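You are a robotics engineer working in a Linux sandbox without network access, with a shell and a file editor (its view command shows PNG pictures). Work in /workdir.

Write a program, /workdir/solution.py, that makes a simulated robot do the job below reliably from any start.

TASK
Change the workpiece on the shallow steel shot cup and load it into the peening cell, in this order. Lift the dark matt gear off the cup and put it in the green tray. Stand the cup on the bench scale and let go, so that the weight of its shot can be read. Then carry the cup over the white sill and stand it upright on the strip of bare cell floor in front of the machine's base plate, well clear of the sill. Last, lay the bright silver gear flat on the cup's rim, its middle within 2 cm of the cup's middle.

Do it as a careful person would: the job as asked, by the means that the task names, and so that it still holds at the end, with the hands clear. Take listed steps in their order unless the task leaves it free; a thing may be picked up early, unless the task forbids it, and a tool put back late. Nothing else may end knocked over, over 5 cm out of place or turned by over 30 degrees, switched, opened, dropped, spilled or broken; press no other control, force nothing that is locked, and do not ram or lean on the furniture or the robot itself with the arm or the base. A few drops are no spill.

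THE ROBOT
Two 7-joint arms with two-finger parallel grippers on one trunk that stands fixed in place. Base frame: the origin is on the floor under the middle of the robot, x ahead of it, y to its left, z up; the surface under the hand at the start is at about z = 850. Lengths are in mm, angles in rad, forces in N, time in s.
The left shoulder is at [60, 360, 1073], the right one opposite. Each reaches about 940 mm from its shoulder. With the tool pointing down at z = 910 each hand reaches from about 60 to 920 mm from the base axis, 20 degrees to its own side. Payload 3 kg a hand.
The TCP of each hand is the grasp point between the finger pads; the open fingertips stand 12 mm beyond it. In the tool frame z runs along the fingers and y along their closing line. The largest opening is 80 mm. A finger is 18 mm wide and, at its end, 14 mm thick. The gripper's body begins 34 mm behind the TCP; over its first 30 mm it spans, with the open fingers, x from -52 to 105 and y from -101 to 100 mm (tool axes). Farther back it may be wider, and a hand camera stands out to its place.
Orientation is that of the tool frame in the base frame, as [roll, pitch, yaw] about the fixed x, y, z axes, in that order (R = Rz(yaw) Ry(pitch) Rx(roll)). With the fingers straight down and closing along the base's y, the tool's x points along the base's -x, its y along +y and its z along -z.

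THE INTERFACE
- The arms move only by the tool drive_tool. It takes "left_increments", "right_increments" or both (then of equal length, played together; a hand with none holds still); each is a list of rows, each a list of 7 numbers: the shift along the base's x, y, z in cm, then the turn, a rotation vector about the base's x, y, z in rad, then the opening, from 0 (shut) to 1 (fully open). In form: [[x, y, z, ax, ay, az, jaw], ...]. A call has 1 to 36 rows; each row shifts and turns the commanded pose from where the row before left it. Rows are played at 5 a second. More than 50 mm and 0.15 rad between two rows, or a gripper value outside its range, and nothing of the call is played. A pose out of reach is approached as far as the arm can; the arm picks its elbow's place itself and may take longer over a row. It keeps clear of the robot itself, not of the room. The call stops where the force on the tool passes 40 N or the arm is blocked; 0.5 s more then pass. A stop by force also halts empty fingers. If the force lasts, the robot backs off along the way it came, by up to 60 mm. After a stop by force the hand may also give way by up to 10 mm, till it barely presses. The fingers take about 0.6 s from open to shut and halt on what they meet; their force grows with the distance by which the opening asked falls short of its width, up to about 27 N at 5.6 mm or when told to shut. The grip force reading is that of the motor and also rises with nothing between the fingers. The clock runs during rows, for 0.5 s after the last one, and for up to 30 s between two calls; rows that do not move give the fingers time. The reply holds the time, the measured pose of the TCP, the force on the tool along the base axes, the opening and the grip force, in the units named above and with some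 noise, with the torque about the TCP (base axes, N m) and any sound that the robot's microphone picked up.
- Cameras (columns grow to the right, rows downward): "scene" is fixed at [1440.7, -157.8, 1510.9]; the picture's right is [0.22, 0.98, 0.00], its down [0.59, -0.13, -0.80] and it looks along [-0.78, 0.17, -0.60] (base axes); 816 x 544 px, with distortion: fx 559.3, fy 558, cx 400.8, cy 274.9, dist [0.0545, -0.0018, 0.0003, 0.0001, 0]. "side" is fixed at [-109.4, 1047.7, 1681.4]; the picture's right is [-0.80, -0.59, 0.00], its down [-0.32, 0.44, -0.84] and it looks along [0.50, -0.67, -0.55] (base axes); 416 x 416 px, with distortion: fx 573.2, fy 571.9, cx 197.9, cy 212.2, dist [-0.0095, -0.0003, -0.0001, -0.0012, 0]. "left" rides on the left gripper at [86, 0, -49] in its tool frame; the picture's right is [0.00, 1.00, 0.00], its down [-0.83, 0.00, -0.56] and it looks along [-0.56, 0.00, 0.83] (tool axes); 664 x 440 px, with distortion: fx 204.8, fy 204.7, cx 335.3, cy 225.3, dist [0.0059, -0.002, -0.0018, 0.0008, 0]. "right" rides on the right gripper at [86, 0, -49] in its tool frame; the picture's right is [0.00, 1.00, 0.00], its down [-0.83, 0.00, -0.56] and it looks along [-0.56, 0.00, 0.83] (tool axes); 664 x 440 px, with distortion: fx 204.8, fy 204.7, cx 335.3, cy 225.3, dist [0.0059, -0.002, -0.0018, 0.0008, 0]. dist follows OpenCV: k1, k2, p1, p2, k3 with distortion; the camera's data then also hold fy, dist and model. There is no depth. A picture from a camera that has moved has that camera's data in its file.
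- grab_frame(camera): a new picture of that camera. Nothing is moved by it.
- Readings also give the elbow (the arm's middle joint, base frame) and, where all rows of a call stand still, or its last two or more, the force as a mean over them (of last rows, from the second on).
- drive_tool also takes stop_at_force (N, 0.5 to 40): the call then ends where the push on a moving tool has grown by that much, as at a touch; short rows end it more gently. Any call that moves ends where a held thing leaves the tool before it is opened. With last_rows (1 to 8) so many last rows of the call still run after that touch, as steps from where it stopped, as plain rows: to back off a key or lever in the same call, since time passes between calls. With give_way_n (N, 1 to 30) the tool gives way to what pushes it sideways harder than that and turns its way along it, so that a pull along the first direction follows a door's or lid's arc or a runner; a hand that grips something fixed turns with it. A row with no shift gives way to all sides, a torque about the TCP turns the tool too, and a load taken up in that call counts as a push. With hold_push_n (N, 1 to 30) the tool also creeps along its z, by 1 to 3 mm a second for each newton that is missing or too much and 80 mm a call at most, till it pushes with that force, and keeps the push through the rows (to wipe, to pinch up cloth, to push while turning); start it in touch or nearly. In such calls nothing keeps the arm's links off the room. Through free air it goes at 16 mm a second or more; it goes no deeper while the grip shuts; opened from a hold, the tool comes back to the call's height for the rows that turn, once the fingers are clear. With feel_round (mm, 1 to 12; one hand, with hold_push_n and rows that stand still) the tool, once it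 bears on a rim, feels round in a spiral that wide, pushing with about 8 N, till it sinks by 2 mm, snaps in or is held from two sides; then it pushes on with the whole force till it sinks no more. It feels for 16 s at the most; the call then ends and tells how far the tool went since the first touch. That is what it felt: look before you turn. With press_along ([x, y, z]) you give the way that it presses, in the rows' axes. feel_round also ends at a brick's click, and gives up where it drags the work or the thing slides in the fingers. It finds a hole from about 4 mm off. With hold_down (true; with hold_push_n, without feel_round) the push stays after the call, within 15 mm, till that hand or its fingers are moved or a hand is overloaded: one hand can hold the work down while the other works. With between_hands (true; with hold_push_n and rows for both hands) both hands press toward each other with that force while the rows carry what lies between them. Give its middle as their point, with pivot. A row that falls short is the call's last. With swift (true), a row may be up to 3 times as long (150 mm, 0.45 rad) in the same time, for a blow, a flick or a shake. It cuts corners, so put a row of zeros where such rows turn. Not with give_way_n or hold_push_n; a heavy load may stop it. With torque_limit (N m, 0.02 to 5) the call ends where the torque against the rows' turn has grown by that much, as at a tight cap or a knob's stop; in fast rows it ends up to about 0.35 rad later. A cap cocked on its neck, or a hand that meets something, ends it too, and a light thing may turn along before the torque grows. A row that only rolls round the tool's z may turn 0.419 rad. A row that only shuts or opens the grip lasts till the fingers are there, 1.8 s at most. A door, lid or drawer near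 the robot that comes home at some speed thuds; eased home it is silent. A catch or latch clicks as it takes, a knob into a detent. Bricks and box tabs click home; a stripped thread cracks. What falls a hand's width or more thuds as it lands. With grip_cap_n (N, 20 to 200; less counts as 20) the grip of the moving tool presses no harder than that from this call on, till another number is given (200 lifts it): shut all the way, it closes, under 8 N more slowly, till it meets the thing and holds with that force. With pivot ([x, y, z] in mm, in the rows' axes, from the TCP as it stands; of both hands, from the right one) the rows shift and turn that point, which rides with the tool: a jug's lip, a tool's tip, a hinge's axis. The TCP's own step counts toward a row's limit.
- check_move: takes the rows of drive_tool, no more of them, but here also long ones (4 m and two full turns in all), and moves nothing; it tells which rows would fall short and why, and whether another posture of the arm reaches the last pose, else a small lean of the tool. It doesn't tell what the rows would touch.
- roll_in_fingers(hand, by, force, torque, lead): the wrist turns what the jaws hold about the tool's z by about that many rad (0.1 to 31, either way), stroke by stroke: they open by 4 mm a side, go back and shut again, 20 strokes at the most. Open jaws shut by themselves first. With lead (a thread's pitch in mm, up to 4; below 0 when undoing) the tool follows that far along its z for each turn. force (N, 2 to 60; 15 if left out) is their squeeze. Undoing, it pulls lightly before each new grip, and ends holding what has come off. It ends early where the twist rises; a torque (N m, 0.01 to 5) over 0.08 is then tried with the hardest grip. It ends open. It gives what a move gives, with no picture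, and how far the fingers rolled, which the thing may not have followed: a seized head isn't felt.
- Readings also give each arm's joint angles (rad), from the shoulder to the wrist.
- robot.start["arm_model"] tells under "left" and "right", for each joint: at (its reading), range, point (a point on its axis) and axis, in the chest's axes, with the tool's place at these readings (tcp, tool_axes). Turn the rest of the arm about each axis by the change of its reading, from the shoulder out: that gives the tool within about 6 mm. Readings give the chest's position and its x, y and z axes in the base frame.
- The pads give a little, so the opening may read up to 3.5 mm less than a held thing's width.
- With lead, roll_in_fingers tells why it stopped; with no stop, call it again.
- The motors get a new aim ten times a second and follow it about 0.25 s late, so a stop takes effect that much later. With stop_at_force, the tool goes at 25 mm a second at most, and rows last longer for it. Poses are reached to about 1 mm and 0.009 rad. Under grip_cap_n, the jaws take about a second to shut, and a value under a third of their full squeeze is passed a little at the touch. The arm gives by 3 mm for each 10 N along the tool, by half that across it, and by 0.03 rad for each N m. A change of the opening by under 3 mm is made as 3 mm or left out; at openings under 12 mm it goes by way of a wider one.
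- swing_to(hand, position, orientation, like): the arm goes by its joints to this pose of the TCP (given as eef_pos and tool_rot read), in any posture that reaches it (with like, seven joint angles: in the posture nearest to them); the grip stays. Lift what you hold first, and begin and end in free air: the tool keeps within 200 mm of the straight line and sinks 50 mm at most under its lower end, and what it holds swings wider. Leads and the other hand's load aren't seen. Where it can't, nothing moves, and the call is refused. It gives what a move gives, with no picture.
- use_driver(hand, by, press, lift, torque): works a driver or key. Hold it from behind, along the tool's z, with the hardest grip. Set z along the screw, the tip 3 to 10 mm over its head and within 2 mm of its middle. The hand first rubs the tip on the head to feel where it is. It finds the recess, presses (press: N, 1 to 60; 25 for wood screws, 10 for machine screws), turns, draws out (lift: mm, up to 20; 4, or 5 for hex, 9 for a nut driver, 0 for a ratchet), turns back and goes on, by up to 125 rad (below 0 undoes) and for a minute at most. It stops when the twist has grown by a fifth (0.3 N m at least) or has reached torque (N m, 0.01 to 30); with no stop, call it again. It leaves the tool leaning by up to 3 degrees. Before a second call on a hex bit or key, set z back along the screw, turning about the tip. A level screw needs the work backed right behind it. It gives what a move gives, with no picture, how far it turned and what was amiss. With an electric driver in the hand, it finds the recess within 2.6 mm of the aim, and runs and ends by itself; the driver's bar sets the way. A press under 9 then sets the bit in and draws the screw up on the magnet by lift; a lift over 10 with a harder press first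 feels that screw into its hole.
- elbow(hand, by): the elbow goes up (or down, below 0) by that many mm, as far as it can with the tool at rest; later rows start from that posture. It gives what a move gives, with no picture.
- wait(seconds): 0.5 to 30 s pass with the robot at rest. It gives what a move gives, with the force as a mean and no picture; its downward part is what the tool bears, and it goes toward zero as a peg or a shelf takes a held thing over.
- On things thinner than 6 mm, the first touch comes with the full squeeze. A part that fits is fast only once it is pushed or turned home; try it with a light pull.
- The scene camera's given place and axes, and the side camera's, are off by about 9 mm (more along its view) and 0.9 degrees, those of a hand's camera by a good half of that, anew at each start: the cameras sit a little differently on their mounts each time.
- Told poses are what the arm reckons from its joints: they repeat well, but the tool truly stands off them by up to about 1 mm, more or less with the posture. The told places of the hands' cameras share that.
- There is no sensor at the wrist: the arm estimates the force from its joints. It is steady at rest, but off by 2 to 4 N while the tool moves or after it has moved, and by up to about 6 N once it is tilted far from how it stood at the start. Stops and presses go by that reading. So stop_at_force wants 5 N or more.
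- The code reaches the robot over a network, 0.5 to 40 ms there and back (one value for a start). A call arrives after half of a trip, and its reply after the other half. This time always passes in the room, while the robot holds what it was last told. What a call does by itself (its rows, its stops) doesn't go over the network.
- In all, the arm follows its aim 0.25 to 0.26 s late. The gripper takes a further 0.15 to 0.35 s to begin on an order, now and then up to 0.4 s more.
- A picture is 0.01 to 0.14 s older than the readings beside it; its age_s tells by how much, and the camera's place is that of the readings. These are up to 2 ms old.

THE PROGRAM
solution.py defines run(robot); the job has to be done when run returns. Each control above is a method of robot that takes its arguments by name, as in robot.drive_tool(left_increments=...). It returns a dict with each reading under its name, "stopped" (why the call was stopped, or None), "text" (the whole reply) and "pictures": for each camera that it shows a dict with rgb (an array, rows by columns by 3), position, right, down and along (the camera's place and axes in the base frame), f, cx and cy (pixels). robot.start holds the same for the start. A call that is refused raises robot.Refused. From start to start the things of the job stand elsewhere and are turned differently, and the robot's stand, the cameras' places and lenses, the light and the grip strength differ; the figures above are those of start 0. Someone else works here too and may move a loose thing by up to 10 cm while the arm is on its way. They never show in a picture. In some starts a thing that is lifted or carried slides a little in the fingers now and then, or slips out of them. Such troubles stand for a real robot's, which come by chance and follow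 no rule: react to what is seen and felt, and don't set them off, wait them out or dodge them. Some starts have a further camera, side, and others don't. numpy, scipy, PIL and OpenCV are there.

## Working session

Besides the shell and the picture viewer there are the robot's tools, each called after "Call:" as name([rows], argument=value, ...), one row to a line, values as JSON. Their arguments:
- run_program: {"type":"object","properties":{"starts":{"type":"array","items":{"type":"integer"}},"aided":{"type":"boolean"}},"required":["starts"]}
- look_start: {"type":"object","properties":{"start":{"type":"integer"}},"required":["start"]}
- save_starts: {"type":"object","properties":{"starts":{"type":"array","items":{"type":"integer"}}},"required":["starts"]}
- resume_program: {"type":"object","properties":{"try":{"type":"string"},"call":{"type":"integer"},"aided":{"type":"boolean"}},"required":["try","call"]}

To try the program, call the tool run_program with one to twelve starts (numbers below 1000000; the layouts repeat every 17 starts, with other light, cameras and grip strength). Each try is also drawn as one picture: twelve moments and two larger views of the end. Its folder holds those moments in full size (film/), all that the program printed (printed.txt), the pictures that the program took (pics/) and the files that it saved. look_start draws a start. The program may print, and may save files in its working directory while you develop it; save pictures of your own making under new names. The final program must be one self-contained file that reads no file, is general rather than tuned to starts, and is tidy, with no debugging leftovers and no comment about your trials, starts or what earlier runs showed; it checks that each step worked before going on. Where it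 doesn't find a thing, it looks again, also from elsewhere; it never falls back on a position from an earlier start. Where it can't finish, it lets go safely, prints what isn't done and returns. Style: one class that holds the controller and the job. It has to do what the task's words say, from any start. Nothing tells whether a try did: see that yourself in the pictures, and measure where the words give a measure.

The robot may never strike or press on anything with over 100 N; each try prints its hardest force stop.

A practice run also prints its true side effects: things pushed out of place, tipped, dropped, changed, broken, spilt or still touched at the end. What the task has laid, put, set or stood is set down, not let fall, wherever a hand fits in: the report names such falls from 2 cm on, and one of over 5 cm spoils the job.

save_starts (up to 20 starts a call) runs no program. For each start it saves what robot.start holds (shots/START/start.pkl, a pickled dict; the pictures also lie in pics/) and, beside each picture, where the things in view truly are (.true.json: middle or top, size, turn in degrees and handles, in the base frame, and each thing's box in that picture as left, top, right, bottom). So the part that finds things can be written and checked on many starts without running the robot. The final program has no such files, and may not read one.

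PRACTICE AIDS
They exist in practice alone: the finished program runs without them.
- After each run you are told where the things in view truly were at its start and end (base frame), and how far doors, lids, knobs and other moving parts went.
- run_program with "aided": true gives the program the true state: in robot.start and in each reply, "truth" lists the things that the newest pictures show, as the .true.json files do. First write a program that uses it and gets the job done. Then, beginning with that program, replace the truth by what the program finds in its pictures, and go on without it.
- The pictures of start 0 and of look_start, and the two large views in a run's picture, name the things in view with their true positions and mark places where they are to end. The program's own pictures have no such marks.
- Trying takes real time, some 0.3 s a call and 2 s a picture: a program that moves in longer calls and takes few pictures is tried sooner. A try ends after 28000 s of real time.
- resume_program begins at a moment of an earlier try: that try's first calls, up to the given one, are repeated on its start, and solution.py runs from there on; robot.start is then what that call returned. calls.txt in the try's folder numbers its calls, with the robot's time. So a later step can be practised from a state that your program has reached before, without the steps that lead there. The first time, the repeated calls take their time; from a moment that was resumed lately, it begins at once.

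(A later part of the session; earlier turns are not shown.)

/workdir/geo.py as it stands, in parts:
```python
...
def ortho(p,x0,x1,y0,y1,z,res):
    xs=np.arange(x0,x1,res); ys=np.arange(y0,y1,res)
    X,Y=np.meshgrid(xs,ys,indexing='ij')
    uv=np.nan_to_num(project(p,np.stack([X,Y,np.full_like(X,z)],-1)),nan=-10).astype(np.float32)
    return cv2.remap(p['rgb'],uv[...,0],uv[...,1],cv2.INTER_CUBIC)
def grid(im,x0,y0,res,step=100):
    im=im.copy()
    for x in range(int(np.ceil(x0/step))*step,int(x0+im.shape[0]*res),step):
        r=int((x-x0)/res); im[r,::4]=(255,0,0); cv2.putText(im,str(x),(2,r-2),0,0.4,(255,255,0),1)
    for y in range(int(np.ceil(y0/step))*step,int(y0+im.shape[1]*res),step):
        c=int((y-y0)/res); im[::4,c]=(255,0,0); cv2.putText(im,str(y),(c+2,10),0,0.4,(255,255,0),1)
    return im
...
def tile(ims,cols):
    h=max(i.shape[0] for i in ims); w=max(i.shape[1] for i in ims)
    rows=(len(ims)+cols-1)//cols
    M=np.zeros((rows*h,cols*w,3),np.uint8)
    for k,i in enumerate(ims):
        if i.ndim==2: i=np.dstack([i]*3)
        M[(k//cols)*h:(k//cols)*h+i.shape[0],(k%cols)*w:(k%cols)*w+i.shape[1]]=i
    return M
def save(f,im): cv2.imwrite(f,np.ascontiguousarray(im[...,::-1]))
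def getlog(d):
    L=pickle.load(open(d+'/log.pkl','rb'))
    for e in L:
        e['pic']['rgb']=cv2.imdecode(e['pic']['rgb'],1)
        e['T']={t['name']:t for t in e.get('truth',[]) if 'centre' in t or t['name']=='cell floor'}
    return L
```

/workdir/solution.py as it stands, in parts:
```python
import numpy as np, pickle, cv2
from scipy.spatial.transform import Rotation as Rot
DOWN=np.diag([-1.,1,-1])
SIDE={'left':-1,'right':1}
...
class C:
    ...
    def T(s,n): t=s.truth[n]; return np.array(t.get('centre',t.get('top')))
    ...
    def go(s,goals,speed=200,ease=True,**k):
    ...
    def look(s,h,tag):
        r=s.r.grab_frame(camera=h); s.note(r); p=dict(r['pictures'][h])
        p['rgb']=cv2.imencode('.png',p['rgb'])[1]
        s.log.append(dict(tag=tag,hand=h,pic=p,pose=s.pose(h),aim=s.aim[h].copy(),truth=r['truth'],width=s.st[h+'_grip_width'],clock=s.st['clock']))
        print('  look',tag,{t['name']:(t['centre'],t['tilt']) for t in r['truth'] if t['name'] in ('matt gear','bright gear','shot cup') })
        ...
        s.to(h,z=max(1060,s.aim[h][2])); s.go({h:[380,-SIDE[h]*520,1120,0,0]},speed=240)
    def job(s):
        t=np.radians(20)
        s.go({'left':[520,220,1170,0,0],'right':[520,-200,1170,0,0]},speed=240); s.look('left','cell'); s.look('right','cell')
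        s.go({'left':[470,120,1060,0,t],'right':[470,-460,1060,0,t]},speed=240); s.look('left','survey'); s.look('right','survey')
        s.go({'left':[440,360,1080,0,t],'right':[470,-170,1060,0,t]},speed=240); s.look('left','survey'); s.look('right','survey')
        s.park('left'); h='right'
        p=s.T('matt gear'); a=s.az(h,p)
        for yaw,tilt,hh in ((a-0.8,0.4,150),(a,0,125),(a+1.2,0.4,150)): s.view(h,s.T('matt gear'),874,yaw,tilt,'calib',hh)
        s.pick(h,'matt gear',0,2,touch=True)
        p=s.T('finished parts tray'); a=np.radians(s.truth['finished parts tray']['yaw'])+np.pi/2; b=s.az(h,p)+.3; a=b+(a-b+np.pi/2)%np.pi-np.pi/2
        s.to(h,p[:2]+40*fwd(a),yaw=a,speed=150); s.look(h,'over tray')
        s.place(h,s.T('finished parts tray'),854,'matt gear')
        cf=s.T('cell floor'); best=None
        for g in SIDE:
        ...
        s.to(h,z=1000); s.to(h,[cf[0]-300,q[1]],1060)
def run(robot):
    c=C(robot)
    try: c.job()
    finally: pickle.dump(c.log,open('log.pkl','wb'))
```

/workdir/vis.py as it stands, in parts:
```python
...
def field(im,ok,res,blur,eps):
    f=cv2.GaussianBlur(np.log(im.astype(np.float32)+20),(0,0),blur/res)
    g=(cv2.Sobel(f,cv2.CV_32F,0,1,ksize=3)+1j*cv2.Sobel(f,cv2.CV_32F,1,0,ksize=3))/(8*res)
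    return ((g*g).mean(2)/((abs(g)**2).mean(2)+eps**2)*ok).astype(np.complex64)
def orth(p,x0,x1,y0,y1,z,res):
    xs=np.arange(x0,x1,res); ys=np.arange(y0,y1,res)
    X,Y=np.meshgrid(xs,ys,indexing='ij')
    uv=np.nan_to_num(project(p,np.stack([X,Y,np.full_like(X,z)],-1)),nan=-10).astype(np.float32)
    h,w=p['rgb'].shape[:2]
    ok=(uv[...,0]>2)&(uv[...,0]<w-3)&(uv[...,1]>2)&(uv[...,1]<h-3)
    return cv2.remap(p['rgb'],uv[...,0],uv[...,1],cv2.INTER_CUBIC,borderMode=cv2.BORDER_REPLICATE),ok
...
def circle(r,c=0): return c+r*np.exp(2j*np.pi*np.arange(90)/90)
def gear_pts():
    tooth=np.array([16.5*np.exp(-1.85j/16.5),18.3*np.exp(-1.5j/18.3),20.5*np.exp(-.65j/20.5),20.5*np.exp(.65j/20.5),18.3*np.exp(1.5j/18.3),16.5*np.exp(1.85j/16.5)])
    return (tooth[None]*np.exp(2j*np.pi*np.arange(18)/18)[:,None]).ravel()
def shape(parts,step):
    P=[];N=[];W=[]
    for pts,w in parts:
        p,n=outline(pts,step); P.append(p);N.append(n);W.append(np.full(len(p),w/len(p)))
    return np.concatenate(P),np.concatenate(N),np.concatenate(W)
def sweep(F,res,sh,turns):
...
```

```bash
cd /workdir; cat >> vis.py <<'E'
from scipy.optimize import minimize, least_squares
GEAR=shape([(gear_pts(),.75),(circle(5),.25)],0.3)
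CUP=shape([(circle(20),.45),(circle(16.6),.55)],0.5)
def pin(p,c,z,sh,turns,reach=14):
    res=.4; h=reach+26
    im,ok=orth(p,c[0]-h,c[0]+h,c[1]-h,c[1]+h,z,res)
    F=field(im,ok,res,.5,.015); best=None
    for k in (.94,1,1.06):
        S,A=sweep(F,res,(sh[0]*k,sh[1],sh[2]),turns)
        m=int(26/res); S=S[m:-m,m:-m]; i,j=np.unravel_index(S.argmax(),S.shape)
        if best is None or S[i,j]>best[0]: best=(S[i,j],(i+m)*res,(j+m)*res,k,A[i+m,j+m])
    F2=field(im,ok,res,.4,.07)
    def fit(v,F):
        t=np.exp(1j*v[3]/20); q=(sh[0]*t*v[2]/20+v[0]+1j*v[1])/res
        return (ndi.map_coordinates(F,[q.real,q.imag],order=1)*np.conj(sh[1]*t)**2).real@sh[2]
    v0=np.array([best[1],best[2],best[3]*20,best[4]*20])
    v=minimize(lambda v:-fit(v,F2),v0,method='Nelder-Mead',options=dict(initial_simplex=np.r_[[v0],v0+.6*np.eye(4)],xatol=.02,fatol=1e-4)).x
    return np.array([c[0]-h+v[0],c[1]-h+v[1],z]),v[2]/20,fit(v,F)
def axes(p): return np.array([p['right'],p['down'],p['along']]).T
def corrected(p,cal):
    A=axes(p); q=dict(p); q['position']=p['position']+A@cal[:3]
    q['right'],q['down'],q['along']=(A@Rot.from_rotvec(cal[3:]).as_matrix()).T
    return q
E
cat > t3.py <<'E'
from vis import *
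import sys,time
np.set_printoptions(precision=2,suppress=True,linewidth=200)
for d in sys.argv[1:]:
    L=getlog(d); obs=[]
    for e in L:
        w=e['tag'].split(' ',1)
        n='matt gear' if w[0]=='calib' else 'shot cup' if e['tag']=='over cup' else w[1] if w[0] in('pre','put') else None
        if n is None or n not in e['T']: continue
        t=e['T'][n]; c=np.array([*t['centre'][:2],t['foot_top_z'][1]]); p=e['pic']
        t0=time.time()
        q,k,sc=pin(p,c,c[2],CUP if 'cup' in n else GEAR,[0] if 'cup' in n else np.radians(np.arange(0,20,2.5)))
        obs.append((e,n,c,axes(p).T@(q-p['position'])/k,sc,k,q))
    def resid(cal,O,pts):
        r=[]
        for (e,n,c,v,*_),P in zip(O,pts):
            q=corrected(e['pic'],cal); ray=axes(q)@v; err=q['position']+ray-P; u=ray/np.linalg.norm(ray)
            r+=list((err-(err@u)*u*.75)/.5)
        return np.r_[r,cal[:3]/4,cal[3:]/.007]
    O=[o for o in obs if o[0]['tag'] in('calib','pre matt gear')]
    s=least_squares(lambda x:resid(x[:6],O,[x[6:]]*len(O)),np.r_[np.zeros(6),O[0][2]],x_scale='jac')
    print(d,'free z: cal',s.x[:3],np.degrees(s.x[3:6]),'gear err',s.x[6:]-O[0][2],'cost',round(s.cost,2))
    s=least_squares(lambda x:resid(x[:6],O,[np.r_[x[6:],874]]*len(O)),np.r_[np.zeros(6),O[0][2][:2]],x_scale='jac')
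    print(d,'known z: cal',s.x[:3],np.degrees(s.x[3:6]),'gear err',s.x[6:]-O[0][2][:2],'cost',round(s.cost,2))
    cal={'right':s.x[:6]}
    O=[o for o in obs if o[0]['hand']=='left']
    if O:
        s=least_squares(lambda x:resid(x,O,[o[2] for o in O]),np.zeros(6),x_scale='jac'); cal['left']=s.x; print('left',s.x[:3],np.degrees(s.x[3:]))
    for e,n,c,v,sc,k,q0 in obs:
        q=corrected(e['pic'],cal[e['hand']]); ray=axes(q)@v; P=q['position']+ray; Q=q['position']+ray*(c[2]-q['position'][2])/ray[2]
        print('  ',e['hand'][0],e['tag'].ljust(16),'score %.2f k %.3f'%(sc,k),'raw',(q0-c)[:2],'plane',(Q-c)[:2],'z %.1f'%(P-c)[2])
E
python3 t3.py runs/003_start{0,15,16}
```

```text
runs/003_start0 free z: cal [ 3.13 -3.41  1.29] [ 0.08  0.15 -0.12] gear err [-0.92  0.9  -0.02] cost 1.43
runs/003_start0 known z: cal [ 3.13 -3.4   1.28] [ 0.08  0.15 -0.12] gear err [-0.92  0.9 ] cost 1.43
   r calib            score 0.70 k 1.004 raw [ 2.86 -2.99] plane [-0.86  0.82] z -1.4
   r calib            score 0.80 k 1.028 raw [4.01 0.64] plane [-0.86  0.87] z 0.4
   r calib            score 0.83 k 1.017 raw [1.15 6.  ] plane [-0.78  1.01] z 0.5
   r pre matt gear    score 0.83 k 1.028 raw [3.41 2.59] plane [-1.2   0.91] z 0.3
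   r put matt gear    score 0.87 k 1.037 raw [ 3.62 -1.73] plane [-0.23  1.34] z 1.4
   r pre shot cup     score 0.88 k 0.991 raw [2.86 1.83] plane [-1.74  0.15] z -4.2
   r put shot cup     score 0.86 k 0.994 raw [ 1.71 -2.5 ] plane [-1.75  0.98] z -3.7
   r pre shot cup     score 0.80 k 0.997 raw [ 2.52 -2.28] plane [-1.24  1.36] z -2.8
   r put shot cup     score 0.87 k 0.995 raw [-3.46  4.78] plane [0.54 1.36] z -3.0
   r pre bright gear  score 0.79 k 1.029 raw [ 3.24 -2.27] plane [-0.79  1.14] z 1.1
   r over cup         score 0.84 k 1.012 raw [-2.79  4.93] plane [0.5 1.6] z -0.9
   r put bright gear  score 0.69 k 1.025 raw [-4.21  4.14] plane [-0.16  0.69] z 0.6
runs/003_start15 free z: cal [ 5.64  0.95 -4.97] [-0.1   0.08  0.12] gear err [ 0.61  0.52 -0.34] cost 2.45
runs/003_start15 known z: cal [ 5.65  1.1  -5.18] [-0.09  0.08  0.12] gear err [0.59 0.52] cost 2.47
left [ 0.43  2.54 -3.94] [ 0.26 -0.18  0.29]
   r calib            score 0.72 k 0.959 raw [-2.26 -4.61] plane [0.36 0.7 ] z -1.2
   r calib            score 0.71 k 0.962 raw [ 4.09 -4.21] plane [0.67 0.34] z 0.0
   r calib            score 0.81 k 0.967 raw [6.45 0.4 ] plane [0.54 0.6 ] z 0.1
   r pre matt gear    score 0.68 k 0.965 raw [ 1.04 -5.22] plane [0.77 0.46] z 0.4
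   r put matt gear    score 0.86 k 0.975 raw [6.59 0.36] plane [1.01 1.05] z 1.7
   l pre shot cup     score 0.85 k 1.050 raw [-0.04  2.43] plane [0.83 2.66] z 10.4
   l put shot cup     score 0.76 k 0.959 raw [-0.32  3.86] plane [ 1.39 -0.56] z -2.1
   l pre shot cup     score 0.89 k 0.949 raw [-1.7   0.98] plane [0.89 0.44] z -2.7
   l put shot cup     score 0.90 k 0.939 raw [4.23 1.61] plane [1.62 1.59] z -4.1
   l pre bright gear  score 0.81 k 0.973 raw [-0.78  0.02] plane [1.96 0.  ] z 0.6
   l over cup         score 0.88 k 0.954 raw [2.96 0.79] plane [1.46 0.68] z -2.0
   l put bright gear  score 0.78 k 0.973 raw [4.31 1.21] plane [1.58 1.14] z 0.6
runs/003_start16 free z: cal [ 4.14 -0.9   1.4 ] [ 0.02  0.15 -0.08] gear err [-0.05 -0.38 -0.16] cost 0.95
runs/003_start16 known z: cal [ 4.15 -0.83  1.3 ] [ 0.03  0.15 -0.07] gear err [-0.06 -0.38] cost 0.96
left [ 3.66 -0.64  9.77] [ 0.01 -0.08  0.06]
   r calib            score 0.72 k 1.004 raw [ 0.28 -5.21] plane [ 0.01 -0.48] z -0.9
   r calib            score 0.79 k 1.014 raw [ 2.95 -3.57] plane [-0.16 -0.29] z 0.2
   r calib            score 0.84 k 1.013 raw [4.21 1.85] plane [ 0.02 -0.34] z 0.4
   r pre matt gear    score 0.70 k 1.014 raw [ 0.54 -4.86] plane [-0.14 -0.4 ] z 0.1
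   r put matt gear    score 0.87 k 1.024 raw [ 4.16 -2.71] plane [ 0.38 -0.21] z 1.4
   l pre shot cup     score 0.88 k 1.091 raw [-3.91 -4.04] plane [-1.67 -0.38] z 1.9
   l put shot cup     score 0.89 k 1.012 raw [-2.18 -4.27] plane [-0.16 -0.39] z -6.9
   l pre shot cup     score 0.80 k 1.048 raw [ 4.07 -5.1 ] plane [ 0.39 -1.11] z -4.1
   l put shot cup     score 0.88 k 1.050 raw [-3.68  3.86] plane [-0.7  -0.83] z -3.9
   l pre bright gear  score 0.81 k 1.106 raw [ 4.92 -4.74] plane [ 0.93 -1.09] z 2.2
   l over cup         score 0.90 k 1.042 raw [-0.07  2.21] plane [-0.17 -1.55] z -4.3
   l put bright gear  score 0.74 k 1.096 raw [-3.13  4.08] plane [-0.32 -0.45] z 1.1
```

```bash
cd /workdir; cp solution.py aided1.py; python3 - <<'E'
s=open('aided1.py').read()
i=s.index("    def job(s):"); j=s.index("def run(robot)")
s=s[:i]+'''    def job(s):
        t=np.radians(20); b=np.radians(-15)
        s.go({'left':[520,240,1160,0,b],'right':[520,-200,1160,0,b]},speed=240); s.look('left','cell'); s.look('right','cell')
        s.go({'left':[480,120,1070,0,t],'right':[480,-460,1070,0,t]},speed=240); s.look('left','survey'); s.look('right','survey')
        s.go({'left':[440,360,1080,0,t],'right':[480,-170,1070,0,t]},speed=240); s.look('left','survey'); s.look('right','survey')
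'''+s[j:]
s=s.replace("import numpy as np, pickle, cv2","import numpy as np, pickle, cv2\ndef print(*a): open('log.txt','a').write(' '.join(map(str,a))+'\\n')")
open('solution.py','w').write(s)
E
```

```text
(no output)
```

Call:
run_program(starts=[35,37,38,39,40,43,44,45,47,49], aided=true)

```text
start 35: the program ran to its end; ended at 7 s after 9 calls; force stops 0; side effects: none; picture: runs/004_start35/film.png
truly, at the start (base frame, mm): matt gear middle [450.0, -32.0, 869.0], turned -90.0 degrees; finished parts tray top [379.0, -175.0, 853.0], turned -155.0 degrees; shot cup middle [450.0, -32.0, 857.0], turned -90.0 degrees; bench scale middle [359.0, 134.0, 859.0], turned -162.0 degrees; cell floor top [828.0, -20.0, 850.0], turned -90.0 degrees; bright gear middle [291.0, -323.0, 855.0], turned 137.0 degrees; bearing ring middle [538.0, 45.0, 860.0], turned -72.0 degrees; bearing ring middle [538.0, 117.0, 860.0], turned -81.0 degrees; raw parts tray middle [565.0, 108.0, 861.0], turned -90.0 degrees; bench scale tare button middle [280.0, 199.0, 869.0], slid to -0.0 (shut 0.0, open 2.0); bearing ring middle [537.0, 194.0, 860.0], turned -90.0 degrees; finished parts tray middle [379.0, -175.0, 861.0], turned -155.0 degrees; nail brush middle [550.0, 328.0, 867.0], turned -10.0 degrees; pressure gauge needle middle [520.0, 448.0, 960.0], turned to 162.0 degrees (shut 0.0, open 270.0); pressure knob middle [555.0, 450.0, 993.0], turned to 240.0 degrees (shut 0.0, open 320.0); test disc middle [603.0, -686.0, 856.0], turned -105.0 degrees
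truly, at the end (base frame, mm): matt gear middle [450.0, -32.0, 869.0], turned -90.0 degrees; finished parts tray top [379.0, -175.0, 853.0], turned -155.0 degrees; shot cup middle [450.0, -32.0, 857.0], turned -90.0 degrees; bench scale middle [359.0, 134.0, 859.0], turned -162.0 degrees; cell floor top [828.0, -20.0, 850.0], turned -90.0 degrees; bright gear middle [291.0, -323.0, 855.0], turned 137.0 degrees; pressure gauge needle middle [520.0, 448.0, 960.0], turned to 162.0 degrees (shut 0.0, open 270.0); pressure knob middle [555.0, 450.0, 993.0], turned to 240.0 degrees (shut 0.0, open 320.0); air valve lever middle [555.0, 537.0, 977.0], turned to 90.0 degrees (shut 0.0, open 90.0); finished parts tray middle [379.0, -175.0, 861.0], turned -155.0 degrees; nail brush middle [550.0, 328.0, 867.0], turned -10.0 degrees; bearing ring middle [537.0, 194.0, 860.0], turned -90.0 degrees; bearing ring middle [538.0, 45.0, 860.0], turned -72.0 degrees; bench scale tare button middle [280.0, 199.0, 869.0], slid to -0.0 (shut 0.0, open 2.0); bearing ring middle [538.0, 117.0, 860.0], turned -81.0 degrees; raw parts tray middle [565.0, 108.0, 861.0], turned -90.0 degrees
truly, parts that move: bench scale tare button slides from 0 (shut) to 2 (open) mm: -0 at the start, -0 to -0 on the way, -0 at the end; pressure gauge needle turns from 0 (shut) to 270 (open) degrees: 162 at the start, 162 to 162 on the way, 162 at the end; pressure knob turns from 0 (shut) to 320 (open) degrees: 240 at the start, 240 to 240 on the way, 240 at the end; air valve lever turns from 0 (shut) to 90 (open) degrees: 90 at the start, 90 to 90 on the way, 90 at the end

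start 37: the program ran to its end; ended at 8 s after 9 calls; force stops 0; side effects: none; picture: runs/004_start37/film.png
truly, at the start (base frame, mm): matt gear middle [500.0, -204.0, 869.0], turned -90.0 degrees; finished parts tray top [515.0, -469.0, 853.0], turned 156.0 degrees; shot cup middle [500.0, -204.0, 857.0], turned -90.0 degrees; bench scale middle [401.0, 149.0, 859.0], turned 115.0 degrees; cell floor top [878.0, 30.0, 850.0], turned -90.0 degrees; bright gear middle [338.0, -292.0, 855.0], turned 85.0 degrees; finished parts tray middle [515.0, -469.0, 861.0], turned 156.0 degrees; bearing ring middle [587.0, 22.0, 860.0], turned -90.0 degrees; bearing ring middle [588.0, -55.0, 860.0], turned -81.0 degrees; raw parts tray middle [615.0, -64.0, 861.0], turned -90.0 degrees; nail brush middle [600.0, 156.0, 867.0], turned -10.0 degrees; bearing ring middle [588.0, -127.0, 860.0], turned -72.0 degrees; test disc middle [653.0, -636.0, 856.0], turned -105.0 degrees; bench scale tare button middle [455.0, 235.0, 869.0], slid to -0.0 (shut 0.0, open 2.0); test disc middle [617.0, -685.0, 856.0], turned -93.0 degrees; test disc tray middle [635.0, -710.0, 859.0], turned -90.0 degrees
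truly, at the end (base frame, mm): matt gear middle [500.0, -204.0, 869.0], turned -90.0 degrees; finished parts tray top [515.0, -469.0, 853.0], turned 156.0 degrees; shot cup middle [500.0, -204.0, 857.0], turned -90.0 degrees; bench scale middle [401.0, 149.0, 859.0], turned 115.0 degrees; cell floor top [878.0, 30.0, 850.0], turned -90.0 degrees; bright gear middle [338.0, -292.0, 855.0], turned 85.0 degrees; pressure knob middle [605.0, 500.0, 993.0], turned to 240.0 degrees (shut 0.0, open 320.0); bearing ring middle [588.0, -127.0, 860.0], turned -72.0 degrees; bench scale tare button middle [455.0, 235.0, 869.0], slid to -0.0 (shut 0.0, open 2.0); bearing ring middle [588.0, -55.0, 860.0], turned -81.0 degrees; raw parts tray middle [615.0, -64.0, 861.0], turned -90.0 degrees; air valve lever middle [605.0, 587.0, 977.0], turned to 90.0 degrees (shut 0.0, open 90.0); bearing ring middle [587.0, 22.0, 860.0], turned -90.0 degrees; nail brush middle [600.0, 156.0, 867.0], turned -10.0 degrees; finished parts tray middle [515.0, -469.0, 861.0], turned 156.0 degrees
truly, parts that move: bench scale tare button slides from 0 (shut) to 2 (open) mm: -0 at the start, -0 to -0 on the way, -0 at the end; pressure knob turns from 0 (shut) to 320 (open) degrees: 240 at the start, 240 to 240 on the way, 240 at the end; air valve lever turns from 0 (shut) to 90 (open) degrees: 90 at the start, 90 to 90 on the way, 90 at the end

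start 38: the program ran to its end; ended at 9 s after 9 calls; force stops 0; side effects: none; picture: runs/004_start38/film.png
truly, at the start (base frame, mm): matt gear middle [450.0, -289.0, 869.0], turned -90.0 degrees; finished parts tray top [468.0, -485.0, 853.0], turned -173.0 degrees; shot cup middle [450.0, -289.0, 857.0], turned -90.0 degrees; bench scale middle [368.0, -120.0, 859.0], turned -98.0 degrees; cell floor top [828.0, -20.0, 850.0], turned -90.0 degrees; bright gear middle [444.0, -598.0, 855.0], turned -66.0 degrees; bearing ring middle [537.0, -63.0, 860.0], turned -90.0 degrees; nail brush middle [550.0, 71.0, 867.0], turned -10.0 degrees; bearing ring middle [538.0, -140.0, 860.0], turned -81.0 degrees; raw parts tray middle [565.0, -149.0, 861.0], turned -90.0 degrees; finished parts tray middle [468.0, -485.0, 861.0], turned -173.0 degrees; bearing ring middle [538.0, -212.0, 860.0], turned -72.0 degrees; bench scale tare button middle [275.0, -162.0, 869.0], slid to -0.0 (shut 0.0, open 2.0); test disc middle [603.0, -686.0, 856.0], turned -105.0 degrees; test disc middle [567.0, -735.0, 856.0], turned -93.0 degrees
truly, at the end (base frame, mm): matt gear middle [450.0, -289.0, 869.0], turned -90.0 degrees; finished parts tray top [468.0, -485.0, 853.0], turned -173.0 degrees; shot cup middle [450.0, -289.0, 857.0], turned -90.0 degrees; bench scale middle [368.0, -120.0, 859.0], turned -98.0 degrees; cell floor top [828.0, -20.0, 850.0], turned -90.0 degrees; bright gear middle [444.0, -598.0, 855.0], turned -66.0 degrees; pressure knob middle [555.0, 450.0, 993.0], turned to 240.0 degrees (shut 0.0, open 320.0); bearing ring middle [538.0, -140.0, 860.0], turned -81.0 degrees; bearing ring middle [538.0, -212.0, 860.0],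 turned -72.0 degrees; raw parts tray middle [565.0, -149.0, 861.0], turned -90.0 degrees; air valve lever middle [555.0, 537.0, 977.0], turned to 90.0 degrees (shut 0.0, open 90.0); bearing ring middle [537.0, -63.0, 860.0], turned -90.0 degrees; bench scale tare button middle [275.0, -162.0, 869.0], slid to -0.0 (shut 0.0, open 2.0); nail brush middle [550.0, 71.0, 867.0], turned -10.0 degrees; finished parts tray middle [468.0, -485.0, 861.0], turned -173.0 degrees
truly, parts that move: bench scale tare button slides from 0 (shut) to 2 (open) mm: -0 at the start, -0 to -0 on the way, -0 at the end; pressure knob turns from 0 (shut) to 320 (open) degrees: 240 at the start, 240 to 240 on the way, 240 at the end; air valve lever turns from 0 (shut) to 90 (open) degrees: 90 at the start, 90 to 90 on the way, 90 at the end; pressure gauge needle turns from 0 (shut) to 270 (open) degrees: 162 at the start, 162 to 162 on the way, 162 at the end

start 39: the program ran to its end; ended at 6 s after 9 calls; force stops 0; side effects: none; picture: runs/004_start39/film.png
truly, at the start (base frame, mm): matt gear middle [398.0, 10.0, 869.0], turned -90.0 degrees; finished parts tray top [460.0, -161.0, 853.0], turned 68.0 degrees; shot cup middle [398.0, 10.0, 857.0], turned -90.0 degrees; bench scale middle [328.0, 207.0, 859.0], turned 8.0 degrees; cell floor top [828.0, 80.0, 850.0], turned -90.0 degrees; bright gear middle [306.0, -205.0, 855.0], turned 27.0 degrees; finished parts tray middle [460.0, -161.0, 861.0], turned 68.0 degrees; bearing ring middle [486.0, 159.0, 860.0], turned -81.0 degrees; raw parts tray middle [513.0, 150.0, 861.0], turned -90.0 degrees; bearing ring middle [485.0, 236.0, 860.0], turned -90.0 degrees; bearing ring middle [486.0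, 87.0, 860.0], turned -72.0 degrees; bench scale tare button middle [394.0, 129.0, 869.0], slid to -0.0 (shut 0.0, open 2.0); nail brush middle [498.0, 370.0, 867.0], turned -10.0 degrees; test disc middle [603.0, -586.0, 856.0], turned -105.0 degrees; pressure knob middle [555.0, 550.0, 993.0], turned to 240.0 degrees (shut 0.0, open 320.0); pressure gauge needle middle [520.0, 548.0, 960.0], turned to 162.0 degrees (shut 0.0, open 270.0)
truly, at the end (base frame, mm): matt gear middle [398.0, 10.0, 869.0], turned -90.0 degrees; finished parts tray top [460.0, -161.0, 853.0], turned 68.0 degrees; shot cup middle [398.0, 10.0, 857.0], turned -90.0 degrees; bench scale middle [328.0, 207.0, 859.0], turned 8.0 degrees; cell floor top [828.0, 80.0, 850.0], turned -90.0 degrees; bright gear middle [306.0, -205.0, 855.0], turned 27.0 degrees; finished parts tray middle [460.0, -161.0, 861.0], turned 68.0 degrees; nail brush middle [498.0, 370.0, 867.0], turned -10.0 degrees; pressure gauge needle middle [520.0, 548.0, 960.0], turned to 162.0 degrees (shut 0.0, open 270.0); pressure knob middle [555.0, 550.0, 993.0], turned to 240.0 degrees (shut 0.0, open 320.0); bearing ring middle [485.0, 236.0, 860.0], turned -90.0 degrees; bearing ring middle [486.0, 159.0, 860.0], turned -81.0 degrees; bench scale tare button middle [394.0, 129.0, 869.0], slid to -0.0 (shut 0.0, open 2.0); raw parts tray middle [513.0, 150.0, 861.0], turned -90.0 degrees; air valve lever middle [555.0, 637.0, 977.0], turned to 90.0 degrees (shut 0.0, open 90.0); bearing ring middle [486.0, 87.0, 860.0], turned -72.0 degrees
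truly, parts that move: bench scale tare button slides from 0 (shut) to 2 (open) mm: -0 at the start, -0 to -0 on the way, -0 at the end; pressure knob turns from 0 (shut) to 320 (open) degrees: 240 at the start, 240 to 240 on the way, 240 at the end; pressure gauge needle turns from 0 (shut) to 270 (open) degrees: 162 at the start, 162 to 162 on the way, 162 at the end; air valve lever turns from 0 (shut) to 90 (open) degrees: 90 at the start, 90 to 90 on the way, 90 at the end

start 40: the program ran to its end; ended at 7 s after 9 calls; force stops 0; side effects: none; picture: runs/004_start40/film.png
truly, at the start (base frame, mm): matt gear middle [450.0, 156.0, 869.0], turned -90.0 degrees; finished parts tray top [494.0, 52.0, 853.0], turned -5.0 degrees; shot cup middle [450.0, 156.0, 857.0], turned -90.0 degrees; bench scale middle [355.0, 327.0, 859.0], turned -83.0 degrees; cell floor top [828.0, 380.0, 850.0], turned -90.0 degrees; bright gear middle [332.0, -165.0, 855.0], turned -60.0 degrees; finished parts tray middle [494.0, 52.0, 861.0], turned -5.0 degrees; bearing ring middle [537.0, 382.0, 860.0], turned -90.0 degrees; nail brush middle [550.0, 516.0, 867.0], turned -10.0 degrees; bearing ring middle [538.0, 305.0, 860.0], turned -81.0 degrees; raw parts tray middle [565.0, 296.0, 861.0], turned -90.0 degrees; bearing ring middle [538.0, 233.0, 860.0], turned -72.0 degrees; test disc middle [603.0, -286.0, 856.0], turned -105.0 degrees; test disc middle [567.0, -335.0, 856.0], turned -93.0 degrees; bench scale tare button middle [277.0, 262.0, 869.0], slid to -0.0 (shut 0.0, open 2.0); test disc tray middle [585.0, -360.0, 859.0], turned -90.0 degrees
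truly, at the end (base frame, mm): matt gear middle [450.0, 156.0, 869.0], turned -90.0 degrees; finished parts tray top [494.0, 52.0, 853.0], turned -5.0 degrees; shot cup middle [450.0, 156.0, 857.0], turned -90.0 degrees; bench scale middle [355.0, 327.0, 859.0], turned -83.0 degrees; cell floor top [828.0, 380.0, 850.0], turned -90.0 degrees; bright gear middle [332.0, -165.0, 855.0], turned -60.0 degrees; bearing ring middle [537.0, 382.0, 860.0], turned -90.0 degrees; bearing ring middle [538.0, 305.0, 860.0], turned -81.0 degrees; raw parts tray middle [565.0, 296.0, 861.0], turned -90.0 degrees; test disc middle [603.0, -286.0, 856.0], turned -105.0 degrees; bearing ring middle [538.0, 233.0, 860.0], turned -72.0 degrees; nail brush middle [550.0, 516.0, 867.0], turned -10.0 degrees; test disc middle [567.0, -335.0, 856.0], turned -93.0 degrees; bench scale tare button middle [277.0, 262.0, 869.0], slid to -0.0 (shut 0.0, open 2.0); test disc tray middle [585.0, -360.0, 859.0], turned -90.0 degrees; finished parts tray middle [494.0, 52.0, 861.0], turned -5.0 degrees
truly, parts that move: bench scale tare button slides from 0 (shut) to 2 (open) mm: -0 at the start, -0 to -0 on the way, -0 at the end; start button slides from 0 (shut) to 4 (open) mm: -0 at the start, -0 to -0 on the way, -0 at the end

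start 43: the program ran to its end; ended at 7 s after 9 calls; force stops 0; side effects: none; picture: runs/004_start43/film.png
truly, at the start (base frame, mm): matt gear middle [436.0, -40.0, 869.0], turned -90.0 degrees; finished parts tray top [380.0, -338.0, 853.0], turned -85.0 degrees; shot cup middle [436.0, -40.0, 857.0], turned -90.0 degrees; bench scale middle [386.0, 130.0, 859.0], turned 0.0 degrees; cell floor top [878.0, 30.0, 850.0], turned -90.0 degrees; bright gear middle [336.0, -55.0, 855.0], turned -18.0 degrees; finished parts tray middle [380.0, -338.0, 861.0], turned -85.0 degrees; bearing ring middle [523.0, 186.0, 860.0], turned -90.0 degrees; nail brush middle [536.0, 320.0, 867.0], turned -10.0 degrees; raw parts tray middle [551.0, 100.0, 861.0], turned -90.0 degrees; bearing ring middle [524.0, 109.0, 860.0], turned -81.0 degrees; pressure knob middle [605.0, 500.0, 993.0], turned to 240.0 degrees (shut 0.0, open 320.0); bearing ring middle [524.0, 37.0, 860.0], turned -72.0 degrees; pressure gauge needle middle [570.0, 498.0, 960.0], turned to 162.0 degrees (shut 0.0, open 270.0); bench scale tare button middle [441.0, 44.0, 869.0], slid to -0.0 (shut 0.0, open 2.0); test disc middle [653.0, -636.0, 856.0], turned -105.0 degrees
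truly, at the end (base frame, mm): matt gear middle [436.0, -40.0, 869.0], turned -90.0 degrees; finished parts tray top [380.0, -338.0, 853.0], turned -85.0 degrees; shot cup middle [436.0, -40.0, 857.0], turned -90.0 degrees; bench scale middle [386.0, 130.0, 859.0], turned 0.0 degrees; cell floor top [878.0, 30.0, 850.0], turned -90.0 degrees; bright gear middle [336.0, -55.0, 855.0], turned -18.0 degrees; pressure knob middle [605.0, 500.0, 993.0], turned to 240.0 degrees (shut 0.0, open 320.0); nail brush middle [536.0, 320.0, 867.0], turned -10.0 degrees; finished parts tray middle [380.0, -338.0, 861.0], turned -85.0 degrees; bearing ring middle [523.0, 186.0, 860.0], turned -90.0 degrees; bench scale tare button middle [441.0, 44.0, 869.0], slid to -0.0 (shut 0.0, open 2.0); bearing ring middle [524.0, 37.0, 860.0], turned -72.0 degrees; air valve lever middle [605.0, 587.0, 977.0], turned to 90.0 degrees (shut 0.0, open 90.0); bearing ring middle [524.0, 109.0, 860.0], turned -81.0 degrees; raw parts tray middle [551.0, 100.0, 861.0], turned -90.0 degrees
truly, parts that move: pressure knob turns from 0 (shut) to 320 (open) degrees: 240 at the start, 240 to 240 on the way, 240 at the end; pressure gauge needle turns from 0 (shut) to 270 (open) degrees: 162 at the start, 162 to 162 on the way, 162 at the end; bench scale tare button slides from 0 (shut) to 2 (open) mm: -0 at the start, -0 to -0 on the way, -0 at the end; air valve lever turns from 0 (shut) to 90 (open) degrees: 90 at the start, 90 to 90 on the way, 90 at the end

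start 44: the program ran to its end; ended at 7 s after 9 calls; force stops 0; side effects: none; picture: runs/004_start44/film.png
truly, at the start (base frame, mm): matt gear middle [450.0, -82.0, 869.0], turned -90.0 degrees; finished parts tray top [406.0, -342.0, 853.0], turned -93.0 degrees; shot cup middle [450.0, -82.0, 857.0], turned -90.0 degrees; bench scale middle [363.0, 158.0, 859.0], turned 158.0 degrees; cell floor top [828.0, 30.0, 850.0], turned -90.0 degrees; bright gear middle [282.0, -78.0, 855.0], turned 77.0 degrees; bearing ring middle [537.0, 144.0, 860.0], turned -90.0 degrees; bearing ring middle [538.0, 67.0, 860.0], turned -81.0 degrees; raw parts tray middle [565.0, 58.0, 861.0], turned -90.0 degrees; nail brush middle [550.0, 278.0, 867.0], turned -10.0 degrees; bearing ring middle [538.0, -5.0, 860.0], turned -72.0 degrees; finished parts tray middle [406.0, -342.0, 861.0], turned -93.0 degrees; bench scale tare button middle [344.0, 258.0, 869.0], slid to -0.0 (shut 0.0, open 2.0); pressure knob middle [555.0, 500.0, 993.0], turned to 240.0 degrees (shut 0.0, open 320.0); test disc middle [603.0, -636.0, 856.0], turned -105.0 degrees; start button middle [784.0, -645.0, 925.0], slid to -0.0 (shut 0.0, open 4.0)
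truly, at the end (base frame, mm): matt gear middle [450.0, -82.0, 869.0], turned -90.0 degrees; finished parts tray top [406.0, -342.0, 853.0], turned -93.0 degrees; shot cup middle [450.0, -82.0, 857.0], turned -90.0 degrees; bench scale middle [363.0, 158.0, 859.0], turned 158.0 degrees; cell floor top [828.0, 30.0, 850.0], turned -90.0 degrees; bright gear middle [282.0, -78.0, 855.0], turned 77.0 degrees; pressure knob middle [555.0, 500.0, 993.0], turned to 240.0 degrees (shut 0.0, open 320.0); nail brush middle [550.0, 278.0, 867.0], turned -10.0 degrees; bench scale tare button middle [344.0, 258.0, 869.0], slid to -0.0 (shut 0.0, open 2.0); bearing ring middle [538.0, -5.0, 860.0], turned -72.0 degrees; air valve lever middle [555.0, 587.0, 977.0], turned to 90.0 degrees (shut 0.0, open 90.0); finished parts tray middle [406.0, -342.0, 861.0], turned -93.0 degrees; bearing ring middle [537.0, 144.0, 860.0], turned -90.0 degrees; bearing ring middle [538.0, 67.0, 860.0], turned -81.0 degrees; raw parts tray middle [565.0, 58.0, 861.0], turned -90.0 degrees
truly, parts that move: bench scale tare button slides from 0 (shut) to 2 (open) mm: -0 at the start, -0 to -0 on the way, -0 at the end; pressure knob turns from 0 (shut) to 320 (open) degrees: 240 at the start, 240 to 240 on the way, 240 at the end; start button slides from 0 (shut) to 4 (open) mm: -0 at the start, -0 to -0 on the way, -0 at the end; air valve lever turns from 0 (shut) to 90 (open) degrees: 90 at the start, 90 to 90 on the way, 90 at the end

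start 45: the program ran to its end; ended at 7 s after 9 calls; force stops 0; side effects: none; picture: runs/004_start45/film.png
truly, at the start (base frame, mm): matt gear middle [450.0, -245.0, 869.0], turned -90.0 degrees; finished parts tray top [521.0, -526.0, 853.0], turned 167.0 degrees; shot cup middle [450.0, -245.0, 857.0], turned -90.0 degrees; bench scale middle [375.0, -30.0, 859.0], turned -174.0 degrees; cell floor top [828.0, -20.0, 850.0], turned -90.0 degrees; bright gear middle [328.0, -361.0, 855.0], turned 113.0 degrees; bearing ring middle [537.0, -19.0, 860.0], turned -90.0 degrees; nail brush middle [550.0, 115.0, 867.0], turned -10.0 degrees; bearing ring middle [538.0, -96.0, 860.0], turned -81.0 degrees; raw parts tray middle [565.0, -105.0, 861.0], turned -90.0 degrees; bearing ring middle [538.0, -168.0, 860.0], turned -72.0 degrees; finished parts tray middle [521.0, -526.0, 861.0], turned 167.0 degrees; bench scale tare button middle [311.0, 49.0, 869.0], slid to -0.0 (shut 0.0, open 2.0); test disc middle [603.0, -686.0, 856.0], turned -105.0 degrees
truly, at the end (base frame, mm): matt gear middle [450.0, -245.0, 869.0], turned -90.0 degrees; finished parts tray top [521.0, -526.0, 853.0], turned 167.0 degrees; shot cup middle [450.0, -245.0, 857.0], turned -90.0 degrees; bench scale middle [375.0, -30.0, 859.0], turned -174.0 degrees; cell floor top [828.0, -20.0, 850.0], turned -90.0 degrees; bright gear middle [328.0, -361.0, 855.0], turned 113.0 degrees; pressure knob middle [555.0, 450.0, 993.0], turned to 240.0 degrees (shut 0.0, open 320.0); bearing ring middle [538.0, -168.0, 860.0], turned -72.0 degrees; bearing ring middle [538.0, -96.0, 860.0], turned -81.0 degrees; air valve lever middle [555.0, 537.0, 977.0], turned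 to 90.0 degrees (shut 0.0, open 90.0); raw parts tray middle [565.0, -105.0, 861.0], turned -90.0 degrees; bearing ring middle [537.0, -19.0, 860.0], turned -90.0 degrees; nail brush middle [550.0, 115.0, 867.0], turned -10.0 degrees; bench scale tare button middle [311.0, 49.0, 869.0], slid to -0.0 (shut 0.0, open 2.0); finished parts tray middle [521.0, -526.0, 861.0], turned 167.0 degrees
truly, parts that move: bench scale tare button slides from 0 (shut) to 2 (open) mm: -0 at the start, -0 to -0 on the way, -0 at the end; pressure knob turns from 0 (shut) to 320 (open) degrees: 240 at the start, 240 to 240 on the way, 240 at the end; air valve lever turns from 0 (shut) to 90 (open) degrees: 90 at the start, 90 to 90 on the way, 90 at the end; pressure gauge needle turns from 0 (shut) to 270 (open) degrees: 162 at the start, 162 to 162 on the way, 162 at the end

start 47: the program ran to its end; ended at 8 s after 9 calls; force stops 0; side effects: none; picture: runs/004_start47/film.png
truly, at the start (base frame, mm): matt gear middle [450.0, -96.0, 869.0], turned -90.0 degrees; finished parts tray top [453.0, -272.0, 853.0], turned -121.0 degrees; shot cup middle [450.0, -96.0, 857.0], turned -90.0 degrees; bench scale middle [347.0, 285.0, 859.0], turned -40.0 degrees; cell floor top [828.0, -120.0, 850.0], turned -90.0 degrees; bright gear middle [293.0, -118.0, 855.0], turned 172.0 degrees; finished parts tray middle [453.0, -272.0, 861.0], turned -121.0 degrees; bearing ring middle [537.0, 130.0, 860.0], turned -90.0 degrees; bearing ring middle [538.0, 53.0, 860.0], turned -81.0 degrees; raw parts tray middle [565.0, 44.0, 861.0], turned -90.0 degrees; pressure knob middle [555.0, 350.0, 993.0], turned to 240.0 degrees (shut 0.0, open 320.0); bearing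 ring middle [538.0, -19.0, 860.0], turned -72.0 degrees; nail brush middle [550.0, 264.0, 867.0], turned -10.0 degrees; air valve lever middle [555.0, 437.0, 977.0], turned to 90.0 degrees (shut 0.0, open 90.0); bench scale tare button middle [333.0, 184.0, 869.0], slid to -0.0 (shut 0.0, open 2.0)
truly, at the end (base frame, mm): matt gear middle [450.0, -96.0, 869.0], turned -90.0 degrees; finished parts tray top [453.0, -272.0, 853.0], turned -121.0 degrees; shot cup middle [450.0, -96.0, 857.0], turned -90.0 degrees; bench scale middle [347.0, 285.0, 859.0], turned -40.0 degrees; cell floor top [828.0, -120.0, 850.0], turned -90.0 degrees; bright gear middle [293.0, -118.0, 855.0], turned 172.0 degrees; pressure knob middle [555.0, 350.0, 993.0], turned to 240.0 degrees (shut 0.0, open 320.0); air valve lever middle [555.0, 437.0, 977.0], turned to 90.0 degrees (shut 0.0, open 90.0); finished parts tray middle [453.0, -272.0, 861.0], turned -121.0 degrees; nail brush middle [550.0, 264.0, 867.0], turned -10.0 degrees; bearing ring middle [538.0, -19.0, 860.0], turned -72.0 degrees; bench scale tare button middle [333.0, 184.0, 869.0], slid to -0.0 (shut 0.0, open 2.0); bearing ring middle [538.0, 53.0, 860.0], turned -81.0 degrees; raw parts tray middle [565.0, 44.0, 861.0], turned -90.0 degrees; bearing ring middle [537.0, 130.0, 860.0], turned -90.0 degrees
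truly, parts that move: pressure knob turns from 0 (shut) to 320 (open) degrees: 240 at the start, 240 to 240 on the way, 240 at the end; air valve lever turns from 0 (shut) to 90 (open) degrees: 90 at the start, 90 to 90 on the way, 90 at the end; bench scale tare button slides from 0 (shut) to 2 (open) mm: -0 at the start, -0 to -0 on the way, -0 at the end

start 49: the program ran to its end; ended at 7 s after 9 calls; force stops 0; side effects: none; picture: runs/004_start49/film.png
truly, at the start (base frame, mm): matt gear middle [550.0, 7.0, 869.0], turned -90.0 degrees; finished parts tray top [621.0, -185.0, 853.0], turned 173.0 degrees; shot cup middle [550.0, 7.0, 857.0], turned -90.0 degrees; bench scale middle [449.0, 224.0, 859.0], turned 156.0 degrees; cell floor top [928.0, 180.0, 850.0], turned -90.0 degrees; bright gear middle [376.0, -201.0, 855.0], turned -83.0 degrees; bearing ring middle [637.0, 233.0, 860.0], turned -90.0 degrees; bearing ring middle [638.0, 156.0, 860.0], turned -81.0 degrees; nail brush middle [650.0, 367.0, 867.0], turned -10.0 degrees; bench scale tare button middle [434.0, 325.0, 869.0], slid to -0.0 (shut 0.0, open 2.0); raw parts tray middle [665.0, 147.0, 861.0], turned -90.0 degrees; finished parts tray middle [621.0, -185.0, 861.0], turned 173.0 degrees; bearing ring middle [638.0, 84.0, 860.0], turned -72.0 degrees; test disc middle [703.0, -486.0, 856.0], turned -105.0 degrees; test disc middle [667.0, -535.0, 856.0], turned -93.0 degrees; test disc tray middle [685.0, -560.0, 859.0], turned -90.0 degrees
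truly, at the end (base frame, mm): matt gear middle [550.0, 7.0, 869.0], turned -90.0 degrees; finished parts tray top [621.0, -185.0, 853.0], turned 173.0 degrees; shot cup middle [550.0, 7.0, 857.0], turned -90.0 degrees; bench scale middle [449.0, 224.0, 859.0], turned 156.0 degrees; cell floor top [928.0, 180.0, 850.0], turned -90.0 degrees; bright gear middle [376.0, -201.0, 855.0], turned -83.0 degrees; bench scale tare button middle [434.0, 325.0, 869.0], slid to -0.0 (shut 0.0, open 2.0); finished parts tray middle [621.0, -185.0, 861.0], turned 173.0 degrees; nail brush middle [650.0, 367.0, 867.0], turned -10.0 degrees; bearing ring middle [637.0, 233.0, 860.0], turned -90.0 degrees; bearing ring middle [638.0, 156.0, 860.0], turned -81.0 degrees; pressure gauge needle middle [620.0, 648.0, 960.0], turned to 162.0 degrees (shut 0.0, open 270.0); bearing ring middle [638.0, 84.0, 860.0], turned -72.0 degrees; pressure knob middle [655.0, 650.0, 993.0], turned to 240.0 degrees (shut 0.0, open 320.0); raw parts tray middle [665.0, 147.0, 861.0], turned -90.0 degrees; test disc middle [703.0, -486.0, 856.0], turned -105.0 degrees
truly, parts that move: bench scale tare button slides from 0 (shut) to 2 (open) mm: -0 at the start, -0 to -0 on the way, -0 at the end; pressure knob turns from 0 (shut) to 320 (open) degrees: 240 at the start, 240 to 240 on the way, 240 at the end; air valve lever turns from 0 (shut) to 90 (open) degrees: 90 at the start, 90 to 90 on the way, 90 at the end; pressure gauge needle turns from 0 (shut) to 270 (open) degrees: 162 at the start, 162 to 162 on the way, 162 at the end
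```

```bash
cd /workdir
python3 - <<'E'
from geo import *
ims=[]
for d in sorted(glob.glob('runs/004*')):
    L=getlog(d); c=[e['T']['cell floor']['top'] for e in L if 'cell floor' in e['T']][0]
    for e in L:
        if e['tag']=='cell': ims.append(grid(ortho(e['pic'],c[0]-220,c[0]+300,c[1]-650,c[1]+650,850.,2.8),-220,-650,2.8,200))
save('v/a.png',tile(ims,4))
E
```

```text
(no output)
```

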